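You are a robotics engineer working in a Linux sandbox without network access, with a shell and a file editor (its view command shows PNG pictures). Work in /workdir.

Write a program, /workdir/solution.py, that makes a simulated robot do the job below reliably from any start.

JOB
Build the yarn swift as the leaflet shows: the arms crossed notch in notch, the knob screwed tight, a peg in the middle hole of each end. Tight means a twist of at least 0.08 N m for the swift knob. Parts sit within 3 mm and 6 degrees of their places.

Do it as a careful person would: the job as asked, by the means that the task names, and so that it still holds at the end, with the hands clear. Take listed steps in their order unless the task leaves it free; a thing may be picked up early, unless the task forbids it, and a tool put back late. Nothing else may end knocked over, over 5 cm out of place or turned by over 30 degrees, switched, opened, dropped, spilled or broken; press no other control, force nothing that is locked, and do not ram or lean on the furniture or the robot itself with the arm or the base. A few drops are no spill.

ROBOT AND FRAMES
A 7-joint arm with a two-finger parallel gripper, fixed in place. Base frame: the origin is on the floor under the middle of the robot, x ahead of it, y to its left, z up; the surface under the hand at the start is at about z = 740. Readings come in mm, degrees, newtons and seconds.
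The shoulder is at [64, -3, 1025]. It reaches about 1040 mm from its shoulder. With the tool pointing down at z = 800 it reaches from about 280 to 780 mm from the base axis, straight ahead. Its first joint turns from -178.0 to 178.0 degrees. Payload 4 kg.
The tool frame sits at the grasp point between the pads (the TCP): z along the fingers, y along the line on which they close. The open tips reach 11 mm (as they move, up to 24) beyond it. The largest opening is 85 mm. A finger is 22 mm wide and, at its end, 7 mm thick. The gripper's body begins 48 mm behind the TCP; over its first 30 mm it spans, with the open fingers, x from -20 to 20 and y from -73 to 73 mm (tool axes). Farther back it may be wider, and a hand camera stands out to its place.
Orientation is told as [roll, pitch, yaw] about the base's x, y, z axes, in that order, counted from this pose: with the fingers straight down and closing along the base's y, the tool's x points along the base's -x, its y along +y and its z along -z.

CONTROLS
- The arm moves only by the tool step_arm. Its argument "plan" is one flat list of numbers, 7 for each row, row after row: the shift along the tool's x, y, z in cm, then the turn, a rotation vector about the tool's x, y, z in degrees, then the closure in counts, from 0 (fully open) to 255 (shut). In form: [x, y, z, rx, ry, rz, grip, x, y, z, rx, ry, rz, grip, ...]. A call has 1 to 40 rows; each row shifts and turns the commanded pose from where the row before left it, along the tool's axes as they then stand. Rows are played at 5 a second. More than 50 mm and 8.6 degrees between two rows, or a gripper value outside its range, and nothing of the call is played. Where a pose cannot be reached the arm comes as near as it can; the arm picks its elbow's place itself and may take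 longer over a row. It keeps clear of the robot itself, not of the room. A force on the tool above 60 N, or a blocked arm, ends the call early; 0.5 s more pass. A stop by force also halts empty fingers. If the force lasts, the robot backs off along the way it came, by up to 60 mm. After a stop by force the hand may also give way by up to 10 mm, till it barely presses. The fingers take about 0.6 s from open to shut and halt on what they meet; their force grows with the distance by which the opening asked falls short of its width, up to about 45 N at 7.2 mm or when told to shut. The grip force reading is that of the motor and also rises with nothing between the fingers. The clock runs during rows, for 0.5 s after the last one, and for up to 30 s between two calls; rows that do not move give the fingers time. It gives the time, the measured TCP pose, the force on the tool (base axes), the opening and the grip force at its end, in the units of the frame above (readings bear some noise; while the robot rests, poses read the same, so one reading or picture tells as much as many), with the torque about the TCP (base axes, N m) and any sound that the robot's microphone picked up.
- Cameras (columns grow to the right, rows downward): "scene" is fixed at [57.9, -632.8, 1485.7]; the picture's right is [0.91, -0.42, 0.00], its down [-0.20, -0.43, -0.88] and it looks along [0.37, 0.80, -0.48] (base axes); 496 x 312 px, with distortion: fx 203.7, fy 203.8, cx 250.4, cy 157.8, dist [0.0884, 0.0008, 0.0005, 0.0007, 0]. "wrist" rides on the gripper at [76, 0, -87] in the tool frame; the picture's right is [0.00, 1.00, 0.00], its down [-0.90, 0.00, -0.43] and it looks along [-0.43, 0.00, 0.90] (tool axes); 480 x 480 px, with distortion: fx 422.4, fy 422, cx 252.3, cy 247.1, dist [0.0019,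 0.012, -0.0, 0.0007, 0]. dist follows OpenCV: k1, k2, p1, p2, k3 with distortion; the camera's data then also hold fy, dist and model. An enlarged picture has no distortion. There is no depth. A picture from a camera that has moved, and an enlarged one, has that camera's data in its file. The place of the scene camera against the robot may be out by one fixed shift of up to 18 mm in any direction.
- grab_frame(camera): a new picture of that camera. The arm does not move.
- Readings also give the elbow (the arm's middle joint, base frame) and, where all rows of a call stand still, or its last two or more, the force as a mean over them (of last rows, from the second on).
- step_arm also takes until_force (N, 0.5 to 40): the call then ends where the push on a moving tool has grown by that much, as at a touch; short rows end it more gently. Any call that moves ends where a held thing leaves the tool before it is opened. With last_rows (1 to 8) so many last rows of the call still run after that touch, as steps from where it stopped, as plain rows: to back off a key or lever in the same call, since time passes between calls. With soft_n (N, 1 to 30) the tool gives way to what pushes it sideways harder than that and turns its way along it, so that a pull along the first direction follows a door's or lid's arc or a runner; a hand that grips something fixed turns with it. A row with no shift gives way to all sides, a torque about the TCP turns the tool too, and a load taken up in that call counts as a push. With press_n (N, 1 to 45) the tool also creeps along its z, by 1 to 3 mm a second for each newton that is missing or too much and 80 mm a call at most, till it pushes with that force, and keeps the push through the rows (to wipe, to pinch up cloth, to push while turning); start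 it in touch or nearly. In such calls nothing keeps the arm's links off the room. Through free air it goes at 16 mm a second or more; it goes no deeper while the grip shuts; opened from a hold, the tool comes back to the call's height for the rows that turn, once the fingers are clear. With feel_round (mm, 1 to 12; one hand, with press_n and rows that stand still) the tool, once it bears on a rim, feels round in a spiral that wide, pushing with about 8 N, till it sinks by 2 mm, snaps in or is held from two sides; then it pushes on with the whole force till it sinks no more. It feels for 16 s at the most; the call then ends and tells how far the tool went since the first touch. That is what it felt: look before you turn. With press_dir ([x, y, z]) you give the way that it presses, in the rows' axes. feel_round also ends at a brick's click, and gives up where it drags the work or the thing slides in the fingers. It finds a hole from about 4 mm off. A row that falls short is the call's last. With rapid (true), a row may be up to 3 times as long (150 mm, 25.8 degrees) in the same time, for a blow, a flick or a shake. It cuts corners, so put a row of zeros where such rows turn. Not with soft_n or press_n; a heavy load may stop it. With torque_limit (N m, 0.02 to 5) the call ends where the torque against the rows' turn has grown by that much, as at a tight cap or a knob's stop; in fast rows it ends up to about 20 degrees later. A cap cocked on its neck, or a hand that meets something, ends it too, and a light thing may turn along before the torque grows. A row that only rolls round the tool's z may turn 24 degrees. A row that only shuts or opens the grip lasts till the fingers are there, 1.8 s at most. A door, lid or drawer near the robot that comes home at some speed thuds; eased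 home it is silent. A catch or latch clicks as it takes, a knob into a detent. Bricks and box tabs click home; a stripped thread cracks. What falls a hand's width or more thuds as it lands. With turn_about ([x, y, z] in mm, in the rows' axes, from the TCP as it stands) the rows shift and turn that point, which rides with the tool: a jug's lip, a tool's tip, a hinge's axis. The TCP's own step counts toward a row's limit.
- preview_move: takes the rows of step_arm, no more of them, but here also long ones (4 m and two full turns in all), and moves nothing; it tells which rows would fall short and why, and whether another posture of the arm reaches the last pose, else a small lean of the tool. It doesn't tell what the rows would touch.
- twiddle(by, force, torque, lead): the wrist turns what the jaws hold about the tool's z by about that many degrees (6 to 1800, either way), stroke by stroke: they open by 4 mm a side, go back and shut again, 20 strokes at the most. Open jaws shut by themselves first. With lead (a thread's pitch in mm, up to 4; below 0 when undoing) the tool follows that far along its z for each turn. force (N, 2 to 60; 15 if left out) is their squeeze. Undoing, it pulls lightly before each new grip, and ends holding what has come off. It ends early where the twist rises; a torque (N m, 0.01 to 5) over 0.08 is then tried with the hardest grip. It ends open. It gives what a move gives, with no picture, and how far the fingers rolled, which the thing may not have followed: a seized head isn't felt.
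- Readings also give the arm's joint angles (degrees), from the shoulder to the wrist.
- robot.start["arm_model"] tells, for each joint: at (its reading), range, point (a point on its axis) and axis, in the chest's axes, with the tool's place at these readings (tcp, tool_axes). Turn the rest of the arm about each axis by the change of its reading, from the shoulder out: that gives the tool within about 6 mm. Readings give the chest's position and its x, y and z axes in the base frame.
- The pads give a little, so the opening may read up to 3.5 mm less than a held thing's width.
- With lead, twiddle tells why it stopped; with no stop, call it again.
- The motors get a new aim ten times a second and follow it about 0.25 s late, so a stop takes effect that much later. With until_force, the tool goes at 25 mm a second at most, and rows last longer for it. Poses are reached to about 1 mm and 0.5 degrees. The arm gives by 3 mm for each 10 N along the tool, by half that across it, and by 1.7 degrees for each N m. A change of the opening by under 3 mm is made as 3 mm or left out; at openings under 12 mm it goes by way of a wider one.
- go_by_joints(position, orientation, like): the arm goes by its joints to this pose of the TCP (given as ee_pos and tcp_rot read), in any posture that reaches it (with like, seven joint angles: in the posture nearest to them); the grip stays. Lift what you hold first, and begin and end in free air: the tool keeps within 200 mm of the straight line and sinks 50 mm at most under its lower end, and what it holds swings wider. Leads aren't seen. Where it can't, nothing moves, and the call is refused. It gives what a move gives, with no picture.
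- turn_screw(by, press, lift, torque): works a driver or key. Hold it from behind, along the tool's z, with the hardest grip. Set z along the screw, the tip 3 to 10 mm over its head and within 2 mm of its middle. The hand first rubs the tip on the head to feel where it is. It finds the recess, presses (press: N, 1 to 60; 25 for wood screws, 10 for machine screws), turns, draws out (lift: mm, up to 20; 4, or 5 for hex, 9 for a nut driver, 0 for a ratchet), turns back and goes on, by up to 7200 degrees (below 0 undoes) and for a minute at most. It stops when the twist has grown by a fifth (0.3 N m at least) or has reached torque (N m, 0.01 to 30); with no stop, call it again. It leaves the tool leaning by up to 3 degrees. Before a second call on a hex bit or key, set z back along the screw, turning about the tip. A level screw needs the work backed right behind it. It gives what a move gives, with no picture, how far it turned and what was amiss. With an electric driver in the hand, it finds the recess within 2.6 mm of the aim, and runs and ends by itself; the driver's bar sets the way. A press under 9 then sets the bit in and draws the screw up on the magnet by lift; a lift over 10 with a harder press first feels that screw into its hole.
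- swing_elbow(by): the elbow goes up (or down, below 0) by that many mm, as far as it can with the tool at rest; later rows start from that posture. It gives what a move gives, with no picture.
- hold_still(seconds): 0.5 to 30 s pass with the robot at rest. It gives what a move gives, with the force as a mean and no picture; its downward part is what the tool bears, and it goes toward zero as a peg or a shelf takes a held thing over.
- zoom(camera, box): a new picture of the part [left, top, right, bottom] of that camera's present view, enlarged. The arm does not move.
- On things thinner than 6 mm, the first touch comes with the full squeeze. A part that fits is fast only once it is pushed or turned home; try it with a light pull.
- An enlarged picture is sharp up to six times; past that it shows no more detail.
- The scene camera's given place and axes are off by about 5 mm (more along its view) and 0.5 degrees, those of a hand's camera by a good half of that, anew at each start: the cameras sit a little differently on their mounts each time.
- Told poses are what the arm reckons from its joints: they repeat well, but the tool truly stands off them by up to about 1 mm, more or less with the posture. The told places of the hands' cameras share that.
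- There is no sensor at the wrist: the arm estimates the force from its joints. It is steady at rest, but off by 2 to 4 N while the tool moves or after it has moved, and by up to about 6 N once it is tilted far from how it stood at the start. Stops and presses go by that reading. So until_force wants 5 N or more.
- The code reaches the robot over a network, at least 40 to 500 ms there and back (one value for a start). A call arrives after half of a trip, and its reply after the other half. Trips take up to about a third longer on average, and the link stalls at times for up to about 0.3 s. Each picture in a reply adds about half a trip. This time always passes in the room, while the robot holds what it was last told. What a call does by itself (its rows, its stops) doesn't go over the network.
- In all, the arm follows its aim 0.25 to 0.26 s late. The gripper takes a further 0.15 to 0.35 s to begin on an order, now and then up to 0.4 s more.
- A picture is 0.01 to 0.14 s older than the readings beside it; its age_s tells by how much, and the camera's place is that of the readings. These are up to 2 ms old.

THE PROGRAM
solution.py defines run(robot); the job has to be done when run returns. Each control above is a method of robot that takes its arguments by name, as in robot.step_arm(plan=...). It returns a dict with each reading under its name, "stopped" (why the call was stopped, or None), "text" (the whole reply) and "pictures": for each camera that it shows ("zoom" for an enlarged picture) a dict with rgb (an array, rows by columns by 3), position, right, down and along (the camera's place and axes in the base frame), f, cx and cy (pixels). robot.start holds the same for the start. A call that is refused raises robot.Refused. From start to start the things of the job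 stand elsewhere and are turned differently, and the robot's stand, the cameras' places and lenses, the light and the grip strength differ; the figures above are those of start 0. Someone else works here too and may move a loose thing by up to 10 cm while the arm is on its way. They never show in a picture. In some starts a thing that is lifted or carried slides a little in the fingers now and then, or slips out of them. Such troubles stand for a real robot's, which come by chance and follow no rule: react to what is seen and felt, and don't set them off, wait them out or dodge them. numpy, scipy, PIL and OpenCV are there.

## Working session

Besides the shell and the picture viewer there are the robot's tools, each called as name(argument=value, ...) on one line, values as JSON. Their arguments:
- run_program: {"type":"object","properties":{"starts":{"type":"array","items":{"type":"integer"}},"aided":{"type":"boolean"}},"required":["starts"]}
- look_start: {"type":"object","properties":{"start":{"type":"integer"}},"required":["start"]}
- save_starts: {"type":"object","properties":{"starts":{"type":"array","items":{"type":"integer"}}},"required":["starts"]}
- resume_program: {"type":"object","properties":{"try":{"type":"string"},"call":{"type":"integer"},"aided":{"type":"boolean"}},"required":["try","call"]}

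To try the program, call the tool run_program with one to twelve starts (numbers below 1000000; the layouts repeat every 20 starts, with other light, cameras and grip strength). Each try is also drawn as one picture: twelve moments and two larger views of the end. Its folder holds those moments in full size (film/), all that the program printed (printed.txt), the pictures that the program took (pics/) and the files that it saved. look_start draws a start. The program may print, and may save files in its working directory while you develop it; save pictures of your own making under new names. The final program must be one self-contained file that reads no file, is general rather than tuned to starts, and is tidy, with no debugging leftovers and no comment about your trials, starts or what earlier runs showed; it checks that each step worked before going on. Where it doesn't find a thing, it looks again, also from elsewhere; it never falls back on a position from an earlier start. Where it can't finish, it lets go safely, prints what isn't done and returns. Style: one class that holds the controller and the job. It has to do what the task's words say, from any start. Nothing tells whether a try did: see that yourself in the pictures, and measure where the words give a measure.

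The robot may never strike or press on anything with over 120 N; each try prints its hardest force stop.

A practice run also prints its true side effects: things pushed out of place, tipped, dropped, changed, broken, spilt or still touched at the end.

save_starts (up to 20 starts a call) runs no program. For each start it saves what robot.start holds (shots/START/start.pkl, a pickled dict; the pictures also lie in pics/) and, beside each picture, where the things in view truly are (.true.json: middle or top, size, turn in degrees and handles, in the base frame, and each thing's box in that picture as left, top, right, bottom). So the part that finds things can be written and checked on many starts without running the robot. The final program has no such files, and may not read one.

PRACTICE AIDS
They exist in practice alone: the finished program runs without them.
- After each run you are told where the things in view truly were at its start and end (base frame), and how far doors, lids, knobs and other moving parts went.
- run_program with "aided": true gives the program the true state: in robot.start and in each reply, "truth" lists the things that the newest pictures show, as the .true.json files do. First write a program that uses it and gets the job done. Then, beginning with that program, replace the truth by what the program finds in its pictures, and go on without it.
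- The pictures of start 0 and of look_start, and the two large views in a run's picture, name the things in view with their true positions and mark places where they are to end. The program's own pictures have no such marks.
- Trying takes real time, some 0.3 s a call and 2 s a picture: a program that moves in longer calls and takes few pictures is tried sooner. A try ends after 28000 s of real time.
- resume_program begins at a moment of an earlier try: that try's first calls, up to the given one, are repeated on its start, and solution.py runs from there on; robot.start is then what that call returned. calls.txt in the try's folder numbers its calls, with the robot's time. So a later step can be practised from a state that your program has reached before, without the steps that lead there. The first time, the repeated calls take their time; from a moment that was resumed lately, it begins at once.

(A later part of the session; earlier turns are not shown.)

View /workdir/v/t1.png

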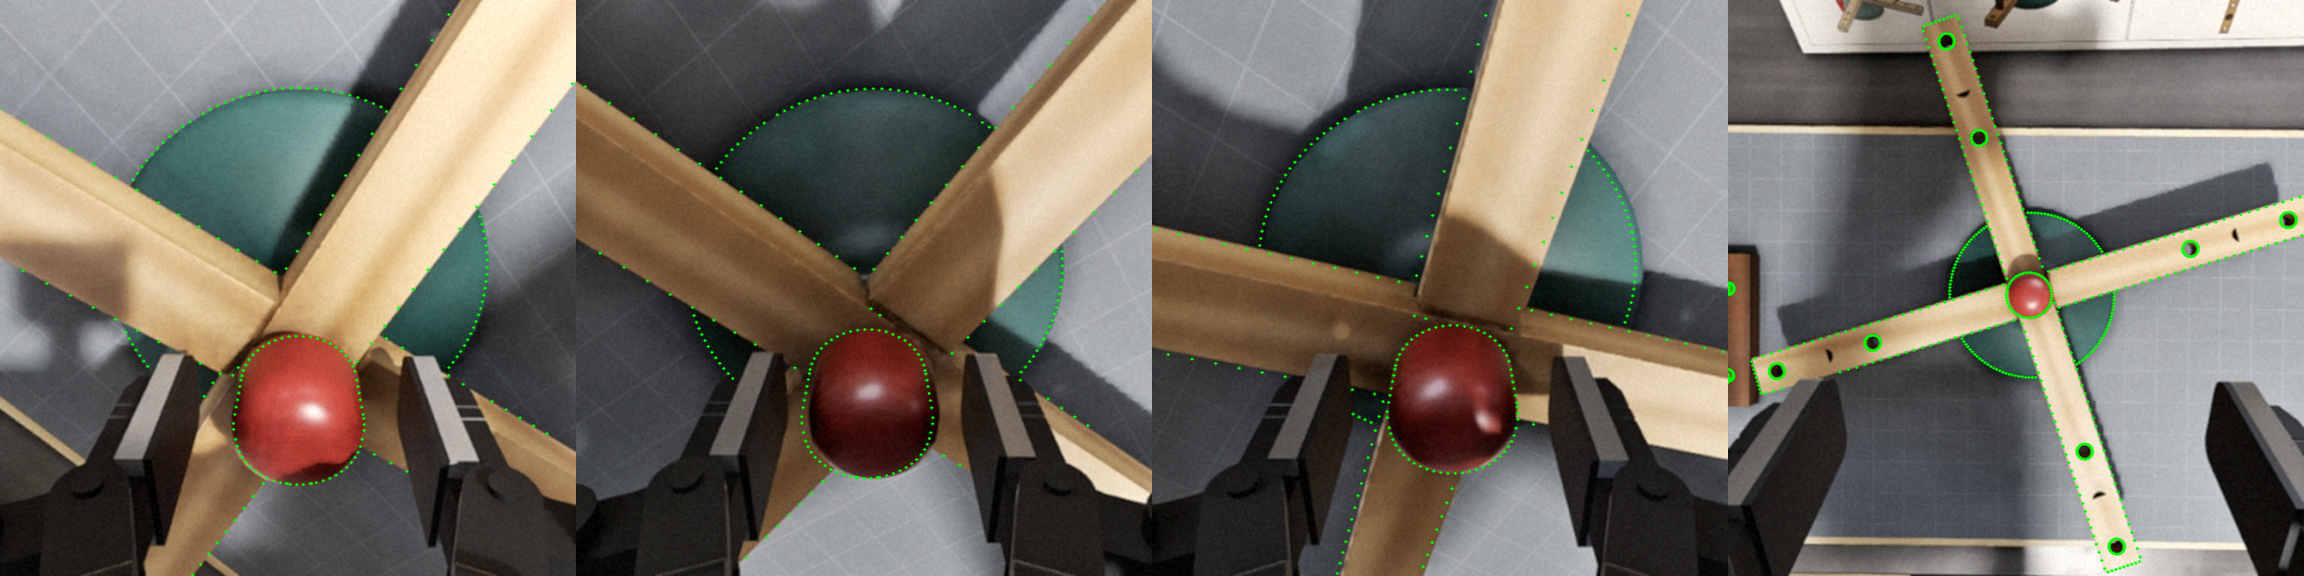

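```bash
cd /workdir && wc -l src/*.py && cat src/a_geometry.py
```

```text
  317 src/a_geometry.py
  260 src/b_vision.py
   63 src/c_arm.py
  999 src/d_job.py
 1639 total
"""Build the yarn swift: lower arm, upper arm, knob, then a peg in each middle hole.

Lengths are in mm and angles in degrees. A pose is a 4 x 4 matrix. Parts are found by fitting the outlines of
their models to the pictures of the wrist camera, which is first calibrated on the parts themselves.
"""
from copy import copy
from itertools import combinations, product
from types import SimpleNamespace

import cv2
import numpy as np
from numpy.linalg import inv, norm
from scipy.ndimage import gaussian_filter1d
from scipy.optimize import least_squares
from scipy.spatial.transform import Rotation

X, Y, Z = np.eye(3)
FLAT = np.array([1.0, 1.0, 0.0])

# The bench. The board's frame lies under the foot, with x along the arms and y towards the leaflet.
TABLE, BOARD_THICKNESS = 740.0, 9.0
BOARD_EDGES = np.array([[-340.0, -205.0], [340.0, 135.0]])
BLOCK_SIZE, BLOCK_HEIGHT, PEG_SPACINGS = np.array([110.0, 120.0]), 15.0, (60.0, 70.0)
LEAFLET_DISTANCE, LEAFLET_SLOPE = 212.0, 0.27

# An arm: origin in its middle, x along it, the notch towards +z. Boxes are (low corner, high corner).
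ARM_LENGTH, ARM_WIDTH, ARM_HEIGHT, NOTCH = 400.0, 26.0, 18.0, 27.0
ARM_BOXES = np.array([[[-200, -13, -9], [-NOTCH / 2, 13, 9]],
                      [[-NOTCH / 2, -13, -9], [NOTCH / 2, 13, 0]],
                      [[NOTCH / 2, -13, -9], [200, 13, 9]]])
OPEN_HOLES, MIDDLE_HOLE = (-185.0, -115.0, 115.0, 185.0), 150.0
HOLE_RADIUS, BORE_RADIUS = 5.4, 4.5

# Turned parts: (radius, height) from the bottom of the axis to its top.
PROFILES = {
    "foot": np.array([(0, 0), (65, 0), (65, 10), (26, 22), (17, 36), (16, 40), (4, 40), (3.2, 72), (0, 72)]),
    "knob": np.array([(0, 0), (13, 0), (14.8, 1.8), (14.8, 18), (14, 21), (11, 24), (5, 26), (0, 26)]),
    "peg": np.array([(0, 0), (3.5, 0), (4.9, 2), (4.9, 14), (8.5, 14), (8.5, 17), (8, 20), (8, 88), (6.5, 92),
                     (6.5, 94), (9, 97), (9, 101), (6, 104), (0, 104)]),
}
WASHER_RADIUS, WASHER_TOP, STUD_TOP = 16.0, 40.0, 72.0
PIN_LENGTH, PEG_LENGTH = 14.0, 104.0
KNOB_HEIGHT, KNOB_SEAT, THREAD_PITCH = 26.0, 60.0, 1.25

ARMS = ("lower arm", "upper arm")
PEGS = ("first peg", "second peg", "third peg", "fourth peg")
HOLES = list(product(ARMS, (1, -1)))

# The openings with which the hand comes down on a part, and the heights along a turned part at which it may grip.
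OPENINGS, TIGHT_OPENINGS = {"arm": 48.0, "knob": 50.0, "peg": 38.0}, {"arm": 31.0, "knob": 35.0, "peg": 24.0}
GRIP_HEIGHTS = {"knob": (13.0,), "peg": (72.0, 80.0, 45.0)}
WIDE_OPEN, HOVER = 85.0, 70.0
# How far the hand may lean on a part that it fits, so that the camera sees the part's place.
WORKING_LEANS = {"arm": (-22, 22), "knob": (-2, 2), "peg": (8, 32)}
KNOB_TORQUE, SKEW_LIMIT = 0.18, 3.0
# A peg that rubs on the stud's side of its hole wedges, so it is aimed a little outward. It goes in by these depths.
PEG_OUTSET, PEG_DEPTHS = 0.12, (-4, -1, 1, 2.5, 4.5, 7.5, 10.5, 13)
# How far a hole may sink before its peg counts as rubbing, and how far the arms can turn against each other.
TIP_LIMIT, NOTCH_PLAY = 1.0, 2.0

# How each part's colour stands out, as weights on log red, green and blue.
TINTS = {"arm": (1, 0, -1), "foot": (-1, 1, 0), "knob": (0.5, -1, 0.5), "peg": (1, -0.8, -0.2)}
# What marks an edge: weights on the step in the part's colour, in brightness and in anything.
RIMS = {"arm": (1, 0, 0.3), "foot": (1, 0, 0.3), "knob": (1, 0, 0.5), "peg": (0.5, 0, 0.7)}
HOLE, BRIGHTER, CREASE = (0.3, 1, 0.2), (0, 1, 0), (0, 0, 1)
# The share of its outline that a picture must bear out for a part to be taken as there, or as worth a closer look.
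GOOD_FIT, FAIR_FIT = 0.58, 0.35


# ---------------------------------------------------------------- poses

def unit(vectors):
    return vectors / np.maximum(norm(vectors, axis=-1, keepdims=True), 1e-9)


def turn(rotation_vector):
    return Rotation.from_rotvec(rotation_vector, degrees=True).as_matrix()


def turn_of(axes):
    return Rotation.from_matrix(axes).as_rotvec(degrees=True)


def kind_of(name):
    return name.split()[-1]


def pose_of(position=(0, 0, 0), axes=np.eye(3)):
    pose = np.eye(4)
    pose[:3, :3], pose[:3, 3] = axes, position
    return pose


def place(pose, points):
    return np.asarray(points, float) @ pose[:3, :3].T + pose[:3, 3]


def shifted(pose, shift):
    return pose_of(pose[:3, 3] + shift, pose[:3, :3])


def nudged(pose, step):
    """The pose shifted by step[:3] and turned about its own origin by step[3:], both in the outer axes."""
    return pose_of(pose[:3, 3] + step[:3], turn(step[3:]) @ pose[:3, :3])


def difference(pose, reference):
    """The step that nudges the reference onto the pose."""
    return np.r_[pose[:3, 3] - reference[:3, 3], turn_of(pose[:3, :3] @ reference[:3, :3].T)]


def wrap(angle):
    return (angle + 180) % 360 - 180


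def heading(vector):
    return np.degrees(np.arctan2(vector[1], vector[0]))


def direction(angle):
    return turn(Z * angle) @ X


def angle_between(a, b):
    return np.degrees(np.arctan2(norm(np.cross(a, b)), a @ b))


def swing(a, b):
    """The least turn that takes direction a to direction b."""
    return turn(unit(np.cross(a, b) + 1e-8 * X) * angle_between(a, b))


def tool_axes(yaw, lean=0.0, roll=0.0):
    """Tool axes; a positive lean swings the fingers towards the camera's side."""
    return Rotation.from_euler("ZXY", [yaw, roll, lean], degrees=True).as_matrix() @ np.diag([-1, 1, -1])


def tool_angles(axes):
    yaw, roll, lean = Rotation.from_matrix(axes @ np.diag([-1, 1, -1])).as_euler("ZXY", degrees=True)
    return np.array([yaw, lean, roll])


# ---------------------------------------------------------------- solids

def fingertip_reach(opening):
    """How far the tips stand beyond the TCP; the fingers swing on 57 mm links."""
    return 24 - 57 + np.sqrt(57 ** 2 - (opening / 2 - 5) ** 2)


def hand_boxes(opening):
    """Fingers, links, body and camera in the tool frame."""
    half, tip = opening / 2, fingertip_reach(opening)
    finger = np.array([[[-11, half, tip - 38], [11, half + 8, tip]],
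                       [[-8, half + 6, tip - 55], [8, half + 15, tip - 13]],
                       [[-14, half + 3, tip - 58], [14, half + 24, tip - 34]],
                       [[-20, half / 2 + 12, -80], [20, half / 2 + 52, tip - 50]]])
    other = np.sort(finger * [1, -1, 1], axis=1)
    body = [[[-20, -45, -80], [20, 45, -48]], [[-42, -48, -310], [42, 48, -78]]]
    camera = [[[40, -35, -130], [102, 35, -86]]]
    return np.concatenate([finger, other, body, camera])


def box_corners(boxes):
    return np.array([corner for box in boxes for corner in product(*box.T)], float)


def box_distance(boxes, points):
    """Signed distance of points from a set of boxes."""
    out = np.abs(points[..., None, :] - boxes.mean(axis=1)) - np.ptp(boxes, axis=1) / 2
    return (norm(np.maximum(out, 0), axis=-1) + np.minimum(out.max(axis=-1), 0)).min(axis=-1)


def distance(kind, points):
    """Signed distance, roughly, of points in a part's frame from that part."""
    if kind == "arm":
        return box_distance(ARM_BOXES, points)
    radii, heights = PROFILES[kind][1:-1].T
    sideways = norm(points[..., :2], axis=-1) - np.interp(points[..., 2], heights, radii)
    return np.maximum(sideways, np.abs(points[..., 2] - heights[-1] / 2) - heights[-1] / 2)


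def spaced(start, end, step):
    """Evenly spaced points between two points, the ends left out."""
    count = max(1, round(norm(np.subtract(end, start)) / step))
    return start + (np.arange(count)[:, None] + 0.5) / count * np.subtract(end, start)


def ring(count):
    angles = 2 * np.pi * (np.arange(count) + 0.5) / count
    return np.c_[np.cos(angles), np.sin(angles), np.zeros(count)]


def box_points(boxes, step):
    return np.array([point for low, high in boxes for point in product(
        *[np.linspace(a, b, 2 + int((b - a) / step)) for a, b in zip(low, high)])])


def surface(kind):
    """Points that cover a part, in its frame."""
    if kind == "arm":
        return box_points(ARM_BOXES, 8)
    profile = PROFILES[kind]
    steps = np.concatenate([profile[1:-1]] + [spaced(a, b, 7) for a, b in zip(profile, profile[1:])])
    return np.concatenate([ring(8 + int(radius)) * radius + Z * height for radius, height in steps])


SURFACES = {kind: surface(kind) for kind in TINTS}
MIDDLES = {kind: (points.min(axis=0) + points.max(axis=0)) / 2 * Z for kind, points in SURFACES.items()}


def resting(kind, axes, point):
    """A part in this turn, with its middle over a point and its lowest place at the point's height."""
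    depth = ((SURFACES[kind] - MIDDLES[kind]) @ axes[2]).min()
    return pose_of(point - Z * depth - axes @ MIDDLES[kind], axes)


def tilt_of(pose):
    return angle_between(pose[:3, 2], Z)


def lookalikes(kind, pose):
    """A pose, and the others in which the part has much the same outline."""
    middle = pose_of(MIDDLES[kind])
    angles = {"foot": (0,), "arm": (0, 180, 90, 270)}.get(kind, (0, 180))
    return [pose @ middle @ pose_of(axes=turn(X * angle)) @ inv(middle) for angle in angles]


def levelled(kind, pose, ground):
    """The nearest pose in which a part rests on level ground of this height."""
    axis = pose[:3, 2]
    axes = swing(axis, Z * np.sign(axis[2]) if abs(axis[2]) > 0.7 else axis * FLAT) @ pose[:3, :3]
    if kind == "arm":
        axes = swing(axes[:, 0], axes[:, 0] * FLAT) @ axes
    return resting(kind, axes, place(pose, MIDDLES[kind]) * FLAT + Z * ground)


def gap_of(kind, pose, other_kind, other):
    """Roughly how far apart two parts are."""
    return distance(kind, place(inv(pose) @ other, SURFACES[other_kind])).min()


# ---------------------------------------------------------------- outlines

def edge_set(points, tangents, outwards, mark, weight=1.0):
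    """Rows of point, tangent, outward direction, edge mark and weight."""
    columns = np.broadcast_arrays(points, tangents, outwards, np.array(mark))
    return np.c_[np.hstack(columns), np.full(len(points), weight)]


def circle_edges(centre, radius, count, mark, outward=1):
    spokes = ring(count)
    return edge_set(centre + radius * spokes, np.cross(Z, spokes), outward * spokes, mark)


def arm_outline(eye):
    """The edges of an arm that show from a viewpoint in its frame."""
    edges = []
    for index, box in enumerate(ARM_BOXES):
        for along, first, second in ((0, 1, 2), (1, 0, 2), (2, 0, 1)):
            if index == 1 and along != 0:
                continue
            for i, j in product((0, 1), repeat=2):
                ends = box.copy()
                ends[:, first], ends[:, second] = box[i, first], box[j, second]
                normals = np.eye(3)[[first, second]] * [[2 * i - 1], [2 * j - 1]]
                facing = normals @ (eye - ends[0])
                if facing[0] * facing[1] < 0:
                    points = spaced(ends[0], ends[1], 6 if along == 0 else 3)
                    in_notch = along != 0 and abs(ends[0, 0]) < NOTCH
                    if in_notch and ends[:, 2].min() < 0:
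                        continue
                    edges.append(edge_set(points, np.eye(3)[along], normals.sum(axis=0),
                                          CREASE if in_notch else RIMS["arm"], 0.5 if facing.max() > -facing.min() else 0.15))
    if abs(eye[2]) > 0.3 * abs(eye[1]) + ARM_HEIGHT:
        face = np.sign(eye[2]) * ARM_HEIGHT / 2
        edges += [circle_edges(np.array([s, 0, face]), HOLE_RADIUS, 24, HOLE, -1) for s in OPEN_HOLES]
        edges.append(circle_edges(Z * min(face, 0), BORE_RADIUS, 24, HOLE, -1))
    return np.concatenate(edges)


def turned_outline(kind, eye):
    """The silhouette of a turned part, and its sharpest creases, from a viewpoint in its frame."""
    profile = PROFILES[kind]
    slopes = unit(np.diff(profile, axis=0))
    normals = np.c_[slopes[:, 1], -slopes[:, 0]]
    edges = [circle_edges(Z * (WASHER_TOP - 0.5), WASHER_RADIUS, 100, BRIGHTER)] if kind == "foot" else []
    for k in range(1, len(profile) - 1):
        (radius, height), before, after = profile[k], normals[k - 1], normals[k]
        if before[0] * after[1] - before[1] * after[0] <= 0:
            continue
        spokes = ring(int(24 + 2 * radius))
        points = radius * spokes + Z * height
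        faces = [spokes * normal[0] + Z * normal[1] for normal in (before, after)]
        front = [((eye - points) * face).sum(axis=1) > 0 for face in faces]
        parts = points, np.cross(Z, spokes), faces[0] + faces[1]
        if k == len(profile) - 2 and kind != "knob" and front[1].all():
            edges.append(edge_set(*parts, CREASE))
        elif kind != "foot" or radius == profile[:, 0].max():
            edges.append(edge_set(*parts, RIMS[kind], 0.3 if kind == "foot" else 1)[front[0] != front[1]])
    for start, end, slope, normal in zip(profile, profile[1:], slopes, normals):
        if normal[0] < 0.1 or kind == "foot" or norm(eye[:2]) < 1:
            continue
        cosine = (start[0] - normal[1] / normal[0] * (eye[2] - start[1])) / norm(eye[:2])
        if abs(cosine) < 1:
            steps = spaced(start, end, 2.5)
            for side in (-1, 1):
                spoke = direction(heading(eye) + side * np.degrees(np.arccos(cosine)))
                edges.append(edge_set(steps[:, :1] * spoke + steps[:, 1:] * Z, slope[0] * spoke + slope[1] * Z,
                                      normal[0] * spoke + normal[1] * Z, RIMS[kind]))
    return np.concatenate(edges)


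def outline(kind, eye):
    """Edges as rows of edge_set, without those that the part itself hides."""
    edges = arm_outline(eye) if kind == "arm" else turned_outline(kind, eye)
    rays = edges[:, None, :3] + unit(eye - edges[:, None, :3]) * np.geomspace(2, 100, 20)[:, None]
    return edges[distance(kind, rays).min(axis=1) > -0.2]
```

```bash
cd /workdir && sed -n 1,520p src/d_job.py
```

```text
# ---------------------------------------------------------------- ways to hold and to lay parts

def arm_grasps(pose):
    """Tool poses across an arm, beside its notch and with the camera over the bore, each with a cost."""
    across = min(pose[:3, 1], pose[:3, 2], key=lambda axis: abs(axis[2]))
    depths = (17, 23) if abs(pose[2, 2]) > 0.7 else (25,)
    holds = product(depths, ((32, 0), (50, 0), (40, 20), (70, 0), (45, -20)))
    for (rank, (depth, (offset, lean))), side in product(enumerate(holds), (1, -1)):
        x = side * pose[:3, 0]
        z = np.cross(x, across) * -np.sign(np.cross(x, across)[2])
        y = np.cross(z, x)
        yield 3 * rank, pose_of(pose[:3, 3] - offset * x - depth * z, turn(y * lean) @ np.c_[x, y, z])


def turned_grasps(kind, pose):
    """Tool poses that close squarely on a turned part's axis, each with a cost."""
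    axis = pose[:3, 2]
    yaws = range(0, 360, 15) if abs(axis[2]) > 0.95 else (heading(axis), heading(-axis))
    if axis[2] > 0.95:
        offset, heights, leans = (0, 0, 0), GRIP_HEIGHTS[kind][:1], (15, 20, 25, 30, 10, 45, 0) if kind == "peg" else (0, 20, 35)
    else:
        offset, heights, leans = (4, 0, -17), GRIP_HEIGHTS[kind], (-28, -15, 0, -40, 15, 30, 50)
    for (rank, (height, lean)), yaw in product(enumerate(product(heights, leans)), yaws):
        axes = tool_axes(yaw, lean)
        axes = swing(axes[:, 1], axes[:, 1] - axes[:, 1] @ axis * axis) @ axes
        yield 2 * rank, pose_of(place(pose, Z * height) + axes @ offset, axes)


def spun(pose, axis, step=15):
    return [nudged(pose, np.r_[0, 0, 0, axis * angle]) for angle in range(0, 360, step)]


def orbited(pose, centre, angle):
    """The pose turned about the upright line through a point."""
    return pose_of(centre, turn(Z * angle)) @ pose_of(-centre) @ pose


def onto_axis(pose, target):
    """A turned part's pose moved by the least turn onto that of a target."""
    return pose_of(target[:3, 3], swing(pose[:3, 2], target[:3, 2]) @ pose[:3, :3])


class SwiftBuilder:
    """Drives the robot and builds the swift. A RuntimeError is a mishap to look into and then try again."""

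    def __init__(self, robot):
        self.robot = robot
        self.links = links_of(robot.start)
        self.parts = {}
        self.held = self.handled = self.in_hand = self.board = self.block = None
        self.floor = TABLE + BOARD_THICKNESS
        self.asked = WIDE_OPEN
        self.calibrated = self.surveyed = self.tight = self.heard_fall = False
        self.note(robot.start)
        self.mount = told_mount(robot.start["pictures"]["wrist"], self.tool)

    # ------------------------------------------------------------ moving

    def note(self, reply):
        """Take in the readings of a call, and tell why it stopped."""
        axes = Rotation.from_euler("xyz", reply["tcp_rot"], degrees=True).as_matrix() @ tool_axes(0)
        self.tool, self.force, self.opening = pose_of(reply["ee_pos"], axes), reply["ft_force"], reply["grip_width"]
        self.aim = self.tool
        self.heard_fall |= "thud" in str(reply.get("heard"))
        if self.held:
            self.parts[self.held] = self.tool @ self.in_hand
            if self.opening < 8:
                name, self.held = self.held, None
                raise RuntimeError(f"the {name} slipped out of the fingers")
        return reply.get("stopped")

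    def follow(self, poses, **options):
        """Play the steps between these poses, and come to rest.

        The joints stick and slip, so only part of the error that is left goes into the start of the next move.
        """
        closure = max(0, round(255 * (1 - self.asked / WIDE_OPEN)))
        steps = [inv(before) @ after for before, after in zip(poses, poses[1:] + poses[-1:])]
        rows = [[*step[:3, 3] / 10, *turn_of(step[:3, :3]), closure] for step in steps]
        for first in range(0, len(rows), 40):
            stopped = self.note(self.robot.step_arm(plan=np.ravel(rows[first:first + 40]).tolist(), **options))
            if stopped:
                return stopped
        if "press_n" not in options and (gap_between(self.tool, poses[-1]) < (3, 2)).all():
            self.aim = nudged(poses[-1], 0.4 * (len(poses) > 1) * difference(self.tool, poses[-1]))
        return None

    def move(self, goal, step=20, **options):
        return self.follow(line(self.aim, goal, step), **options)

    def rise(self, height, step=20):
        self.move(raised(self.aim, height), step)

    def set_opening(self, opening):
        if opening != self.asked:
            self.asked = opening
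            self.follow([self.aim])

    def settle(self, goal, rises=(), again=3):
        """Come down on a pose by way of these heights over it, and land anew while the hand ends beside it."""
        for rise in (*rises, 0):
            self.move(raised(goal, rise), 8)
        for _ in range(again):
            if (np.abs(difference(self.tool, goal)) < (0.35, 0.35, 0.5, 0.35, 0.35, 0.35)).all():
                break
            self.follow(line(self.aim, raised(goal, 2.5), 8) + line(raised(goal, 2.5), goal, 8))

    def feel_to(self, goal, step=5, limit=8):
        """Move gently to a pose; False where something is in the way."""
        before, last = self.force, self.tool
        for attempt in range(6):
            if not self.move(goal, step, until_force=limit):
                return gap_between(self.tool, goal)[0] < 4
            if norm(np.subtract(self.force, before)) > limit or attempt and gap_between(self.tool, last)[0] < 1:
                break
            last = self.tool
        return gap_between(self.tool, goal)[0] < 1

    def route(self, start, goal):
        """The lowest clear way: straight up, across, and straight down."""
        step = 16 if self.held else 30
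        lowest = min(start[2, 3], goal[2, 3])
        for height, long_way in product(np.arange(lowest, max(lowest + 1, TABLE + 360), 12), (False, True)):
            above = [raised(pose, max(0, height - pose[2, 3])) for pose in (start, goal)]
            legs = line(start, above[0], step), line(*above, step, long_way), line(above[1], goal, step)
            poses = sum(legs, [])
            if passable(self.links, poses) and all(self.free(pose) for pose in legs[1][:1] + legs[1][::-1]):
                return poses
        return None

    def travel(self, goal):
        poses = self.route(self.aim, goal)
        if not poses:
            legs = [self.route(self.aim, self.hub()), self.route(self.hub(), goal)]
            if not all(legs):
                raise RuntimeError("there is no clear way")
            poses = legs[0] + legs[1]
        stopped = self.follow(poses)
        if stopped or (gap_between(self.tool, goal) > (6, 3)).any():
            raise RuntimeError(f"the hand did not arrive: {stopped or 'out of reach'}")

    def hub(self):
        """A high pose in the middle of the work, with room to turn."""
        outward = unit(((self.tool if self.board is None else self.board)[:3, 3] - self.links.shoulder) * FLAT)
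        return pose_of(self.links.shoulder * FLAT + 470 * outward + Z * (TABLE + 330), tool_axes(heading(-outward), 15))

    def unwind(self):
        """Rise, and go by the joints to the hub with the elbow straight up."""
        self.rise(max(0, TABLE + 240 - self.tool[2, 3]))
        goal = self.hub()
        angles = Rotation.from_matrix(goal[:3, :3] @ tool_axes(0)).as_euler("xyz", degrees=True)
        try:
            self.note(self.robot.go_by_joints(position=goal[:3, 3].tolist(), orientation=angles.tolist(),
                                              like=posture(self.links, goal).tolist()))
        except self.robot.Refused:
            self.move(goal)

    # ------------------------------------------------------------ room to move

    def ground(self, points):
        """The height of the table, the board or the pegs' block under points."""
        if self.board is None:
            return np.full(np.shape(points)[:-1], self.floor)
        local = place(inv(self.board), points)[..., :2]
        heights = np.where(((local > BOARD_EDGES[0] - 4) & (local < BOARD_EDGES[1] + 4)).all(axis=-1), self.floor, TABLE)
        if self.block is not None:
            heights = heights + BLOCK_HEIGHT * (np.abs(local - self.block) < BLOCK_SIZE / 2 + 2).all(axis=-1)
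        return heights

    def room(self, tool, opening, skip=None, load=None):
        """How far the hand, with a part in it, is from the other parts and the leaflet, and how high over the ground."""
        boxes = hand_boxes(opening)
        corners = place(tool, box_corners(boxes))
        if load is not None:
            corners = np.r_[corners, place(tool @ load, SURFACES[kind_of(skip)])]
        gaps = [100.0]
        if self.board is not None:
            behind = place(inv(self.board), corners)[:, 1]
            gaps.append((LEAFLET_DISTANCE + LEAFLET_SLOPE * (corners[:, 2] - TABLE) - behind).min())
        for kind, pose in self.others(skip):
            points = place(pose, SURFACES[kind])
            points = points[points[:, 2] > corners[:, 2].min() - 40]
            gaps.append(box_distance(boxes, place(inv(tool), points)).min(initial=100))
            if load is not None:
                gaps.append(distance(kind_of(skip), place(inv(tool @ load), points)).min(initial=100))
        return min(gaps), (corners[:, 2] - self.ground(corners)).min()

    def free(self, tool):
        """Whether the hand as it is may pass through this pose."""
        gap, height = self.room(tool, self.opening, self.held, self.in_hand if self.held else None)
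        return gap > 12 and height > 25

    def accessible(self, tool, opening, margin, skip=None):
        """Whether the open hand can come straight down to this pose."""
        rooms = (self.room(raised(tool, rise), opening, skip) for rise in (0, 20, 45, HOVER))
        return (np.isfinite(strain(self.links, raised(tool, HOVER)))
                and all(gap > margin and height > 1.5 for gap, height in rooms))

    # ------------------------------------------------------------ seeing

    def others(self, name):
        return [(kind_of(other), pose) for other, pose in self.parts.items() if other != name]

    def look(self, point=None, width=None):
        """A picture from the wrist; with a width, an enlarged one of so many mm round a point."""
        if width is None:
            picture = self.robot.grab_frame(camera="wrist")["pictures"]["wrist"]
        else:
            whole = make_view(self.robot.start["pictures"]["wrist"], self.tool, self.opening, self.mount)
            picture = self.robot.zoom(camera="wrist", box=box_round(whole, point, width))["pictures"]["zoom"]
        return make_view(picture, self.tool, self.opening, self.mount)

    def viewpoint(self, target, span, aside=0, lean=25):
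        """A pose that has a point in the middle of the picture, as near to the wish as the arm and the room allow."""
        outward = heading(self.links.shoulder - target)
        changes = product((0, 25, -25, 50, -50, 80, -80, 120, -120), (0, 12, -12, 24, -25, 36), (0, 60, 120))
        for more_aside, more_lean, farther in sorted(changes, key=lambda change: np.abs(change) @ (1, 2, 1)):
            axes = tool_axes(outward + aside + more_aside, lean + more_lean)
            sight = axes @ self.mount[:3, 2]
            tool = pose_of(target - (span + farther) * sight - axes @ self.mount[:3, 3], axes)
            if np.isfinite(strain(self.links, tool)) and (np.array(self.room(tool, self.opening)) > (25, 50)).all():
                return tool
        return None

    def looks(self, *wishes, width=None):
        """Pictures from those of the wished viewpoints that can be reached."""
        for target, *wish in wishes:
            tool = self.viewpoint(target, *wish)
            if tool is not None:
                self.travel(tool)
                yield self.look(target, width)

    def refit(self, name, views, spread, reach, guesses=()):
        """Correct a part's pose from pictures, trying other guesses too; False where they do not show it."""
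        found = max((fit(views, kind_of(name), guess, spread, reach, self.others(name))
                     for guess in (self.parts[name], *guesses)), key=lambda found: found.score * (found.amount > 12))
        if found.score > GOOD_FIT and found.amount > 12:
            self.parts[name] = found.pose
            return True
        return False

    def still_there(self, name, view):
        """Follow small moves of a part that rests on something."""
        return self.refit(name, [view], (3, 3, 0.3, 0.2, 0.2, 2 if name in ARMS else 0.01), 4)

    def check_hold(self, views):
        """Measure how the held part sits in the fingers, where it may have slid or swung."""
        def best(slides, spread, reach):
            guesses = [self.tool @ pose_of((x, 0, z), turn(Y * angle)) @ self.in_hand for angle, (x, z) in slides]
            fits = [fit(views, kind_of(self.held), guess, spread, reach, self.others(self.held), self.tool)
                    for guess in guesses]
            return max((found for found in fits if found.amount >= 0.5 * fits[0].amount),
                       key=lambda found: found.score + 0.03 * (found is fits[0]))

        found = best(product((0, 4, -4), [(0, 0)]), (1.5, 0.5, 1.5, 0.6, 2, 0.6), 2.5)
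        if found.score < GOOD_FIT + 0.1:
            slid = best(product((0, 8, -8, 18, -18), ((0, 0), (-4, 8), (8, 0), (-8, 0))), (6, 0.6, 6, 0.6, 8, 0.6), 6)
            found = max(found, slid, key=lambda found: found.score)
        if found.score < GOOD_FIT - 0.1:
            raise RuntimeError(f"the {self.held} does not show in the fingers as it should")
        self.parts[self.held], self.in_hand = found.pose, inv(self.tool) @ found.pose

    # ------------------------------------------------------------ finding

    def guesses(self, kind, view, point, turns, height=0):
        """Poses, in these turns and at a height over the ground, of a part whose middle shows at a point."""
        sight = (point - view.camera[:3, 3]) / (point[2] - view.camera[2, 3])
        poses = [resting(kind, axes, point * FLAT + Z * (self.ground(point) + height)) for axes in turns]
        return [shifted(pose, sight * FLAT * (place(pose, MIDDLES[kind])[2] - point[2])) for pose in poses]

    def sightings(self, name, view):
        """For each thing in a picture that may be this part, the poses that it may have."""
        kind, others = kind_of(name), self.others(name)
        if kind == "foot":
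            return [self.guesses(kind, view, point, [np.eye(3)])
                    for point in find_blobs(view, kind, self.floor + 10, 65, 0.08)]
        if kind == "knob":
            turns = [np.eye(3), turn(X * 180)] + [turn(Z * angle) @ turn(Y * 90) for angle in range(0, 360, 45)]
            lying = [self.guesses(kind, view, point, turns)
                     for point in find_blobs(view, kind, self.floor + 15, 15, 0.15, others)]
            return lying + ([[raised(self.seat(name), rise) for rise in (0, 6, 12)]] if self.cross() else [])
        if kind == "peg":
            turns = [turn(Z * way) @ turn(Y * tilt) for way, tilt in product((0, 180), (90, 65, 115))]
            lying = [self.guesses(kind, view, middle, turn(Z * angle) @ turns)
                     + self.guesses(kind, view, middle, turn(Z * angle) @ turns[::3], WASHER_TOP + ARM_HEIGHT)
                     for middle, angle in find_bars(view, kind, self.floor + 9, PEG_LENGTH - 10, 16, 0.08, others)]
            heads = find_heads([view], *field_of(view, self.floor + PEG_LENGTH))
            holes = [[self.hole(arm, end)] for arm, end in HOLES if self.seated(arm)]
            return lying + [[pose_of(head - Z * PEG_LENGTH)] for head in heads] + holes
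        turns = [turn(X * roll) for roll in (0, 180, 90)]
        lying = [[pose for along in (0, 25, -25, 50, -50, 75, -75)
                  for pose in self.guesses(kind, view, middle + along * direction(angle), turn(Z * angle) @ turns)]
                 for middle, angle in find_bars(view, kind, self.floor + 15, ARM_LENGTH, ARM_WIDTH, 0.08, others)]
        return lying + ([spun(self.seat("lower arm"), Z, 6)[:30]] if self.surveyed and "foot" in self.parts else [])

    def vacant(self, name, pose):
        """Whether a part may be in this pose: before the leaflet, and not where one of its kind is known to be."""
        kind = kind_of(name)
        middle = place(pose, MIDDLES[kind])
        if self.calibrated and place(inv(self.board), middle)[1] > LEAFLET_DISTANCE:
            return False
        return all(norm(middle - place(other, MIDDLES[kind])) > 12 or kind == "arm" and abs(pose[:3, 0] @ other[:3, 0]) < 0.9
                   for other_kind, other in self.others(name) if other_kind == kind)

    def unrest(self, name, pose):
        """How far a part in this pose would hang in the air or lie sunk in the bench."""
        points = place(pose, SURFACES[kind_of(name)])
        ground = self.ground(points)
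        gaps = [(points[:, 2] - ground).min()] + [gap_of(*other, kind_of(name), pose) for other in self.others(name)]
        return max(min(gaps), (np.minimum(ground, self.floor) - points[:, 2]).max())

    def rough_fits(self, name, views, guesses):
        """Fits from each guess, the best first. More outline counts for more; in two views a part must rest on something."""
        kind = kind_of(name)
        spread = (15, 15, 3, 1, 1, 0.01) if kind == "foot" else (15, 15, 6, 8, 8, 12)
        fits = [fit(views, kind, guess, spread, 14 if kind != "knob" else 8, self.others(name)) for guess in guesses]
        fits = [found for found in fits if found.amount > 20 and self.vacant(name, found.pose)]
        for found in fits:
            found.score += 0.06 * np.log(found.amount / max(other.amount for other in fits))
            if len(views) > 1:
                found.score -= np.clip(0.03 * (self.unrest(name, found.pose) - 2), 0, 0.2)
        return sorted(fits, key=lambda found: -found.score)

    def lay(self, name, views):
        """Take a part that nearly lies level on the ground as lying exactly so, where the pictures agree."""
        kind, pose = kind_of(name), self.parts[name]
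        self.parts[name] = levelled(kind, pose, self.ground(place(pose, MIDDLES[kind])))
        near = (gap_between(self.parts[name], pose) < ((8, 12) if kind == "knob" else (3, 2))).all()
        if not (near and self.refit(name, views, (3, 3, 0.05, 0.05, 0.05, 2), 3)):
            self.parts[name] = pose

    def confirm(self, name, guesses):
        """Look closely, from two sides once the camera is calibrated, and take the guess that fits best."""
        kind = kind_of(name)
        middle = place(guesses[0], MIDDLES[kind])
        far = norm((middle - self.links.shoulder) * FLAT) > 0.65 * self.links.lengths[:2].sum()
        wishes = [(middle, 320, 0, 25), (middle, 320, 30, 50) if far else (middle, 320, 60, 0)]
        views = list(self.looks(*wishes[:1 + self.calibrated], width={"knob": 110, "peg": 170}.get(kind)))
        fits = self.rough_fits(name, views, guesses)
        if fits:
            fits += self.rough_fits(name, views, lookalikes(kind, fits[0].pose))
        best = max(fits, key=lambda found: found.score, default=None)
        if best is None or best.score < GOOD_FIT:
            return False
        self.parts[name] = best.pose
        self.lay(name, views)
        return True

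    def sweep(self, near=None):
        """Pictures of the whole bench, beginning near a point: from above, then from the side."""
        if self.board is None:
            ahead = heading(self.tool[:3, 3] - self.links.shoulder)
            targets = [self.links.shoulder * FLAT + 560 * direction(ahead + aside) + Z * self.floor
                       for aside in (0, 30, -30, 60, -60)]
        else:
            targets = list(place(self.board, [(x, y, 0) for y in (-70, 90) for x in (0, 170, -170, 330, -330)]))
        if near is not None:
            targets = [near * FLAT + Z * self.floor] + sorted(targets, key=lambda target: norm(target - near))
        for span, aside, lean in ((460, 0, 25), (340, 80, 5)):
            yield from self.looks(*[(target, span, aside, lean) for target in targets])

    def find(self, name, near=None):
        """Find a part near a point or where it last was, or else anywhere on the bench."""
        kind, last = kind_of(name), self.parts.pop(name, None)
        likely, tried = [], []
        if last is not None:
            near = place(last, MIDDLES[kind])
            likely = [[last], [levelled(kind, pose, self.ground(near)) for pose in lookalikes(kind, last)]]
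        for view in self.sweep(near):
            groups = [self.rough_fits(name, [view], guesses) for guesses in self.sightings(name, view) + likely]
            for fits in sorted(filter(None, groups), key=lambda fits: -fits[0].score):
                spot, score = place(fits[0].pose, MIDDLES[kind]) * FLAT, fits[0].score
                if score > max([FAIR_FIT] + [old + 0.05 for other, old in tried if norm(other - spot) < 40]):
                    if self.confirm(name, [found.pose for found in fits[:10]]):
                        return
                    tried.append((spot, score))
        raise LookupError(f"the {name} is nowhere to be seen")

    def seek(self, name):
        """Find a part that is not needed just now."""
        try:
            self.find(name)
        except LookupError as trouble:
            print(f"Going on, though {trouble}.")

    def sort_arms(self):
        """The arms are alike: the lower one is that whose notch looks up."""
        if set(ARMS) <= self.parts.keys():
            poses = [self.parts[name] for name in ARMS]
            self.parts.update(zip(ARMS, sorted(poses, key=lambda pose: (round(tilt_of(pose) / 90), -pose[2, 3]))))

    def find_pegs(self):
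        """Find the pegs that stand in their block, and the board's direction from their pattern."""
        for view in self.sweep(place(self.board, X * BOARD_EDGES[0, 0] * 0.8)):
            for centre in find_blobs(view, "peg", self.floor + BLOCK_HEIGHT, 60, 0.1, self.others(None)):
                top = centre * FLAT + Z * (self.floor + 1 + PEG_LENGTH)
                views = list(self.looks((top, 190, 0, 25), (top, 190, 70, 15)))
                fits = [fit(views, "peg", pose_of(head - Z * PEG_LENGTH), (3, 3, 0.3, 0.1, 0.1, 0.01), 3)
                        for head in find_heads(views, top, 200)] if views else []
                fits = sorted((found for found in fits if found.score > GOOD_FIT), key=lambda found: -found.score)
                if len(fits) >= 3:
                    self.parts.update(zip(PEGS, [found.pose for found in fits]))
                    places = [found.pose[:3, 3] for found in fits[:4]]
                    errors = [wrap(4 * (heading(b - a) - heading(self.board[:3, 0]))) / 4
                              for a, b in combinations(places, 2) if np.abs(norm(b - a) - PEG_SPACINGS).min() < 3]
                    self.board = nudged(self.board, np.r_[0, 0, 0, Z * np.median(errors or [0])])
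                    local = place(inv(self.board), places)[:, :2]
                    self.block = (local.min(axis=0) + local.max(axis=0)) / 2
                    return
        raise LookupError("the pegs are nowhere to be seen")

    def calibrate_camera(self):
        """Find how the camera sits on the hand, from the foot and the arms seen in several turns of it."""
        target = (self.parts["foot"][:3, 3] + self.parts["upper arm"][:3, 3]) / 2
        views = list(self.looks((target, 330, 0, 25), (target, 290, 80, 0), (target, 230, 0, 12), (target, 290, -80, 0)))
        for reach in (8, 3, 2):
            sightings = []
            for name in ("foot", *ARMS):
                kind = kind_of(name)
                self.parts[name] = levelled(kind, self.parts[name], self.floor)
                spread = (reach, reach, 0.5, 0.05, 0.05, 2 if name in ARMS else 0.01)
                fits = [fit([view], kind, self.parts[name], spread, reach, self.others(name)) for view in views]
                sightings += [(name, self.parts[name], found.matches[0]) for found in fits if found.score > FAIR_FIT]
            if len(sightings) < 6:
                raise RuntimeError("too little was seen to calibrate the camera")
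            self.mount, self.floor = calibrate(sightings, self.mount, self.floor)
            for view in views:
                view.camera = view.tool @ self.mount
            for name in ("foot", *ARMS):
                kind = kind_of(name)
                self.parts[name], *others = [levelled(kind, pose, self.floor) for pose in lookalikes(kind, self.parts[name])]
                self.refit(name, views, (4, 4, 0.02, 0.02, 0.02, 1 if name in ARMS else 0.01), max(reach, 5), others)
        self.calibrated = True

    def survey(self):
        """Find all the parts and calibrate the camera."""
        self.parts.clear()
        self.find("foot")
        foot = self.parts["foot"][:3, 3] * FLAT + Z * self.floor
        self.board = pose_of(foot, turn(Z * (heading(foot - self.links.shoulder) - 90)))
        for name in ARMS:
            self.find(name, place(self.board, -70 * Y))
        self.calibrate_camera()
        self.sort_arms()
        along = self.parts["upper arm"][:3, 0]
        self.board = pose_of(self.parts["foot"][:3, 3] * FLAT + Z * self.floor,
                             turn(Z * heading(along * np.sign(along @ self.board[:3, 0]))))
        self.find_pegs()
        self.find("knob", place(self.board, X * BOARD_EDGES[1, 0] * 0.75))
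        self.surveyed = True
        for name in PEGS:
            if name not in self.parts:
                self.seek(name)

    def look_round(self):
        """Check that every part is where it is thought to be; find those that are not, and one whose handling failed."""
        def in_place(name):
            pose, spread = self.parts[name], (1, 1, 0.3, 0.3, 0.3, 0.3)
            return name != self.handled and fit(views, kind_of(name), pose, spread, 2, self.others(name)).score > GOOD_FIT

        self.set_opening(WIDE_OPEN)
        self.heard_fall = False
        views = list(self.looks(*[(place(self.board, (x, 0, 40)), 370) for x in (-170, 0, 170)]))
        stack, foot = self.cross() + ["knob"] * self.tight, self.parts["foot"]
        if not self.refit("foot", views, (3, 3, 0.02, 0.02, 0.02, 0.01), 5):
            self.find("foot")
        self.parts.update({name: shifted(self.parts[name], (self.parts["foot"] - foot)[:3, 3] * FLAT) for name in stack})
        sure = ["foot"] + ["knob", *ARMS] * self.tight
        for arm in filter(self.seated, ARMS):
            searches = (self.track_cross(arm, views, 8, turns) for turns in ((0, 3, -3), range(-42, 43, 4)))
            if any(seen is not None for seen in searches) and arm != self.handled:
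                sure.append(arm)
        astray = {name: self.parts[name] for name in self.parts if name not in sure and not in_place(name)}
        self.parts = {name: pose for name, pose in self.parts.items() if name not in astray}
        for name in sorted(astray, key=lambda name: name in PEGS):
            self.parts[name] = astray[name]
            self.seek(name)
        self.handled = None
        self.sort_arms()

    # ------------------------------------------------------------ handling

    def supposing(self, parts):
        """A copy to plan with, which takes the parts to be elsewhere."""
        twin = copy(self)
        twin.parts = parts
        return twin

    def top_side(self, name):
        """The direction of that side of a part which belongs on top."""
        return self.parts[name][:3, 2] * (-1 if name == "upper arm" else 1)

    def grasps(self, name):
        """The grasps that the arm can reach, the easiest first, raised till the fingertips clear the ground."""
        kind, pose = kind_of(name), self.parts[name]
        tips = box_corners(hand_boxes(10 if kind == "peg" else 26)[[0, 4]])
        bottom = place(pose, SURFACES[kind])[:, 2].min()
        ranked = []
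        for cost, tool in arm_grasps(pose) if kind == "arm" else turned_grasps(kind, pose):
            corners = place(tool, tips)
            tool = raised(tool, max(0, (np.maximum(self.ground(corners), bottom) + 2.5 - corners[:, 2]).max()))
            ranked.append((cost + strain(self.links, tool), tool))
        return [tool for cost, tool in sorted(ranked, key=lambda entry: entry[0]) if np.isfinite(cost)]

    def delivery(self, name, tool, goals, margins=(8, 3)):
        """Of a part's goals, the one that is easiest to reach when it is held from this pose of the tool."""
        ends = [goal @ inv(self.parts[name]) @ tool for goal in goals]
        costs = [strain(self.links, end) if end[2, 2] < 0.05 and end[2, 0] > -0.7 else np.inf for end in ends]
        for margin, index in product(margins, np.argsort(costs)):
            if np.isfinite(costs[index]) and self.accessible(ends[index], OPENINGS[kind_of(name)], margin, name):
                return goals[index]
        return None

    def plan(self, name, goals):
        """A grasp and an opening with which a part can be taken to one of its goals, which depend on the grasp."""
        kind = kind_of(name)
        fits = (OPENINGS[kind], 7), (OPENINGS[kind], 3), (TIGHT_OPENINGS[kind], 1)
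        for (opening, margin), tool in product(fits, self.grasps(name)):
```

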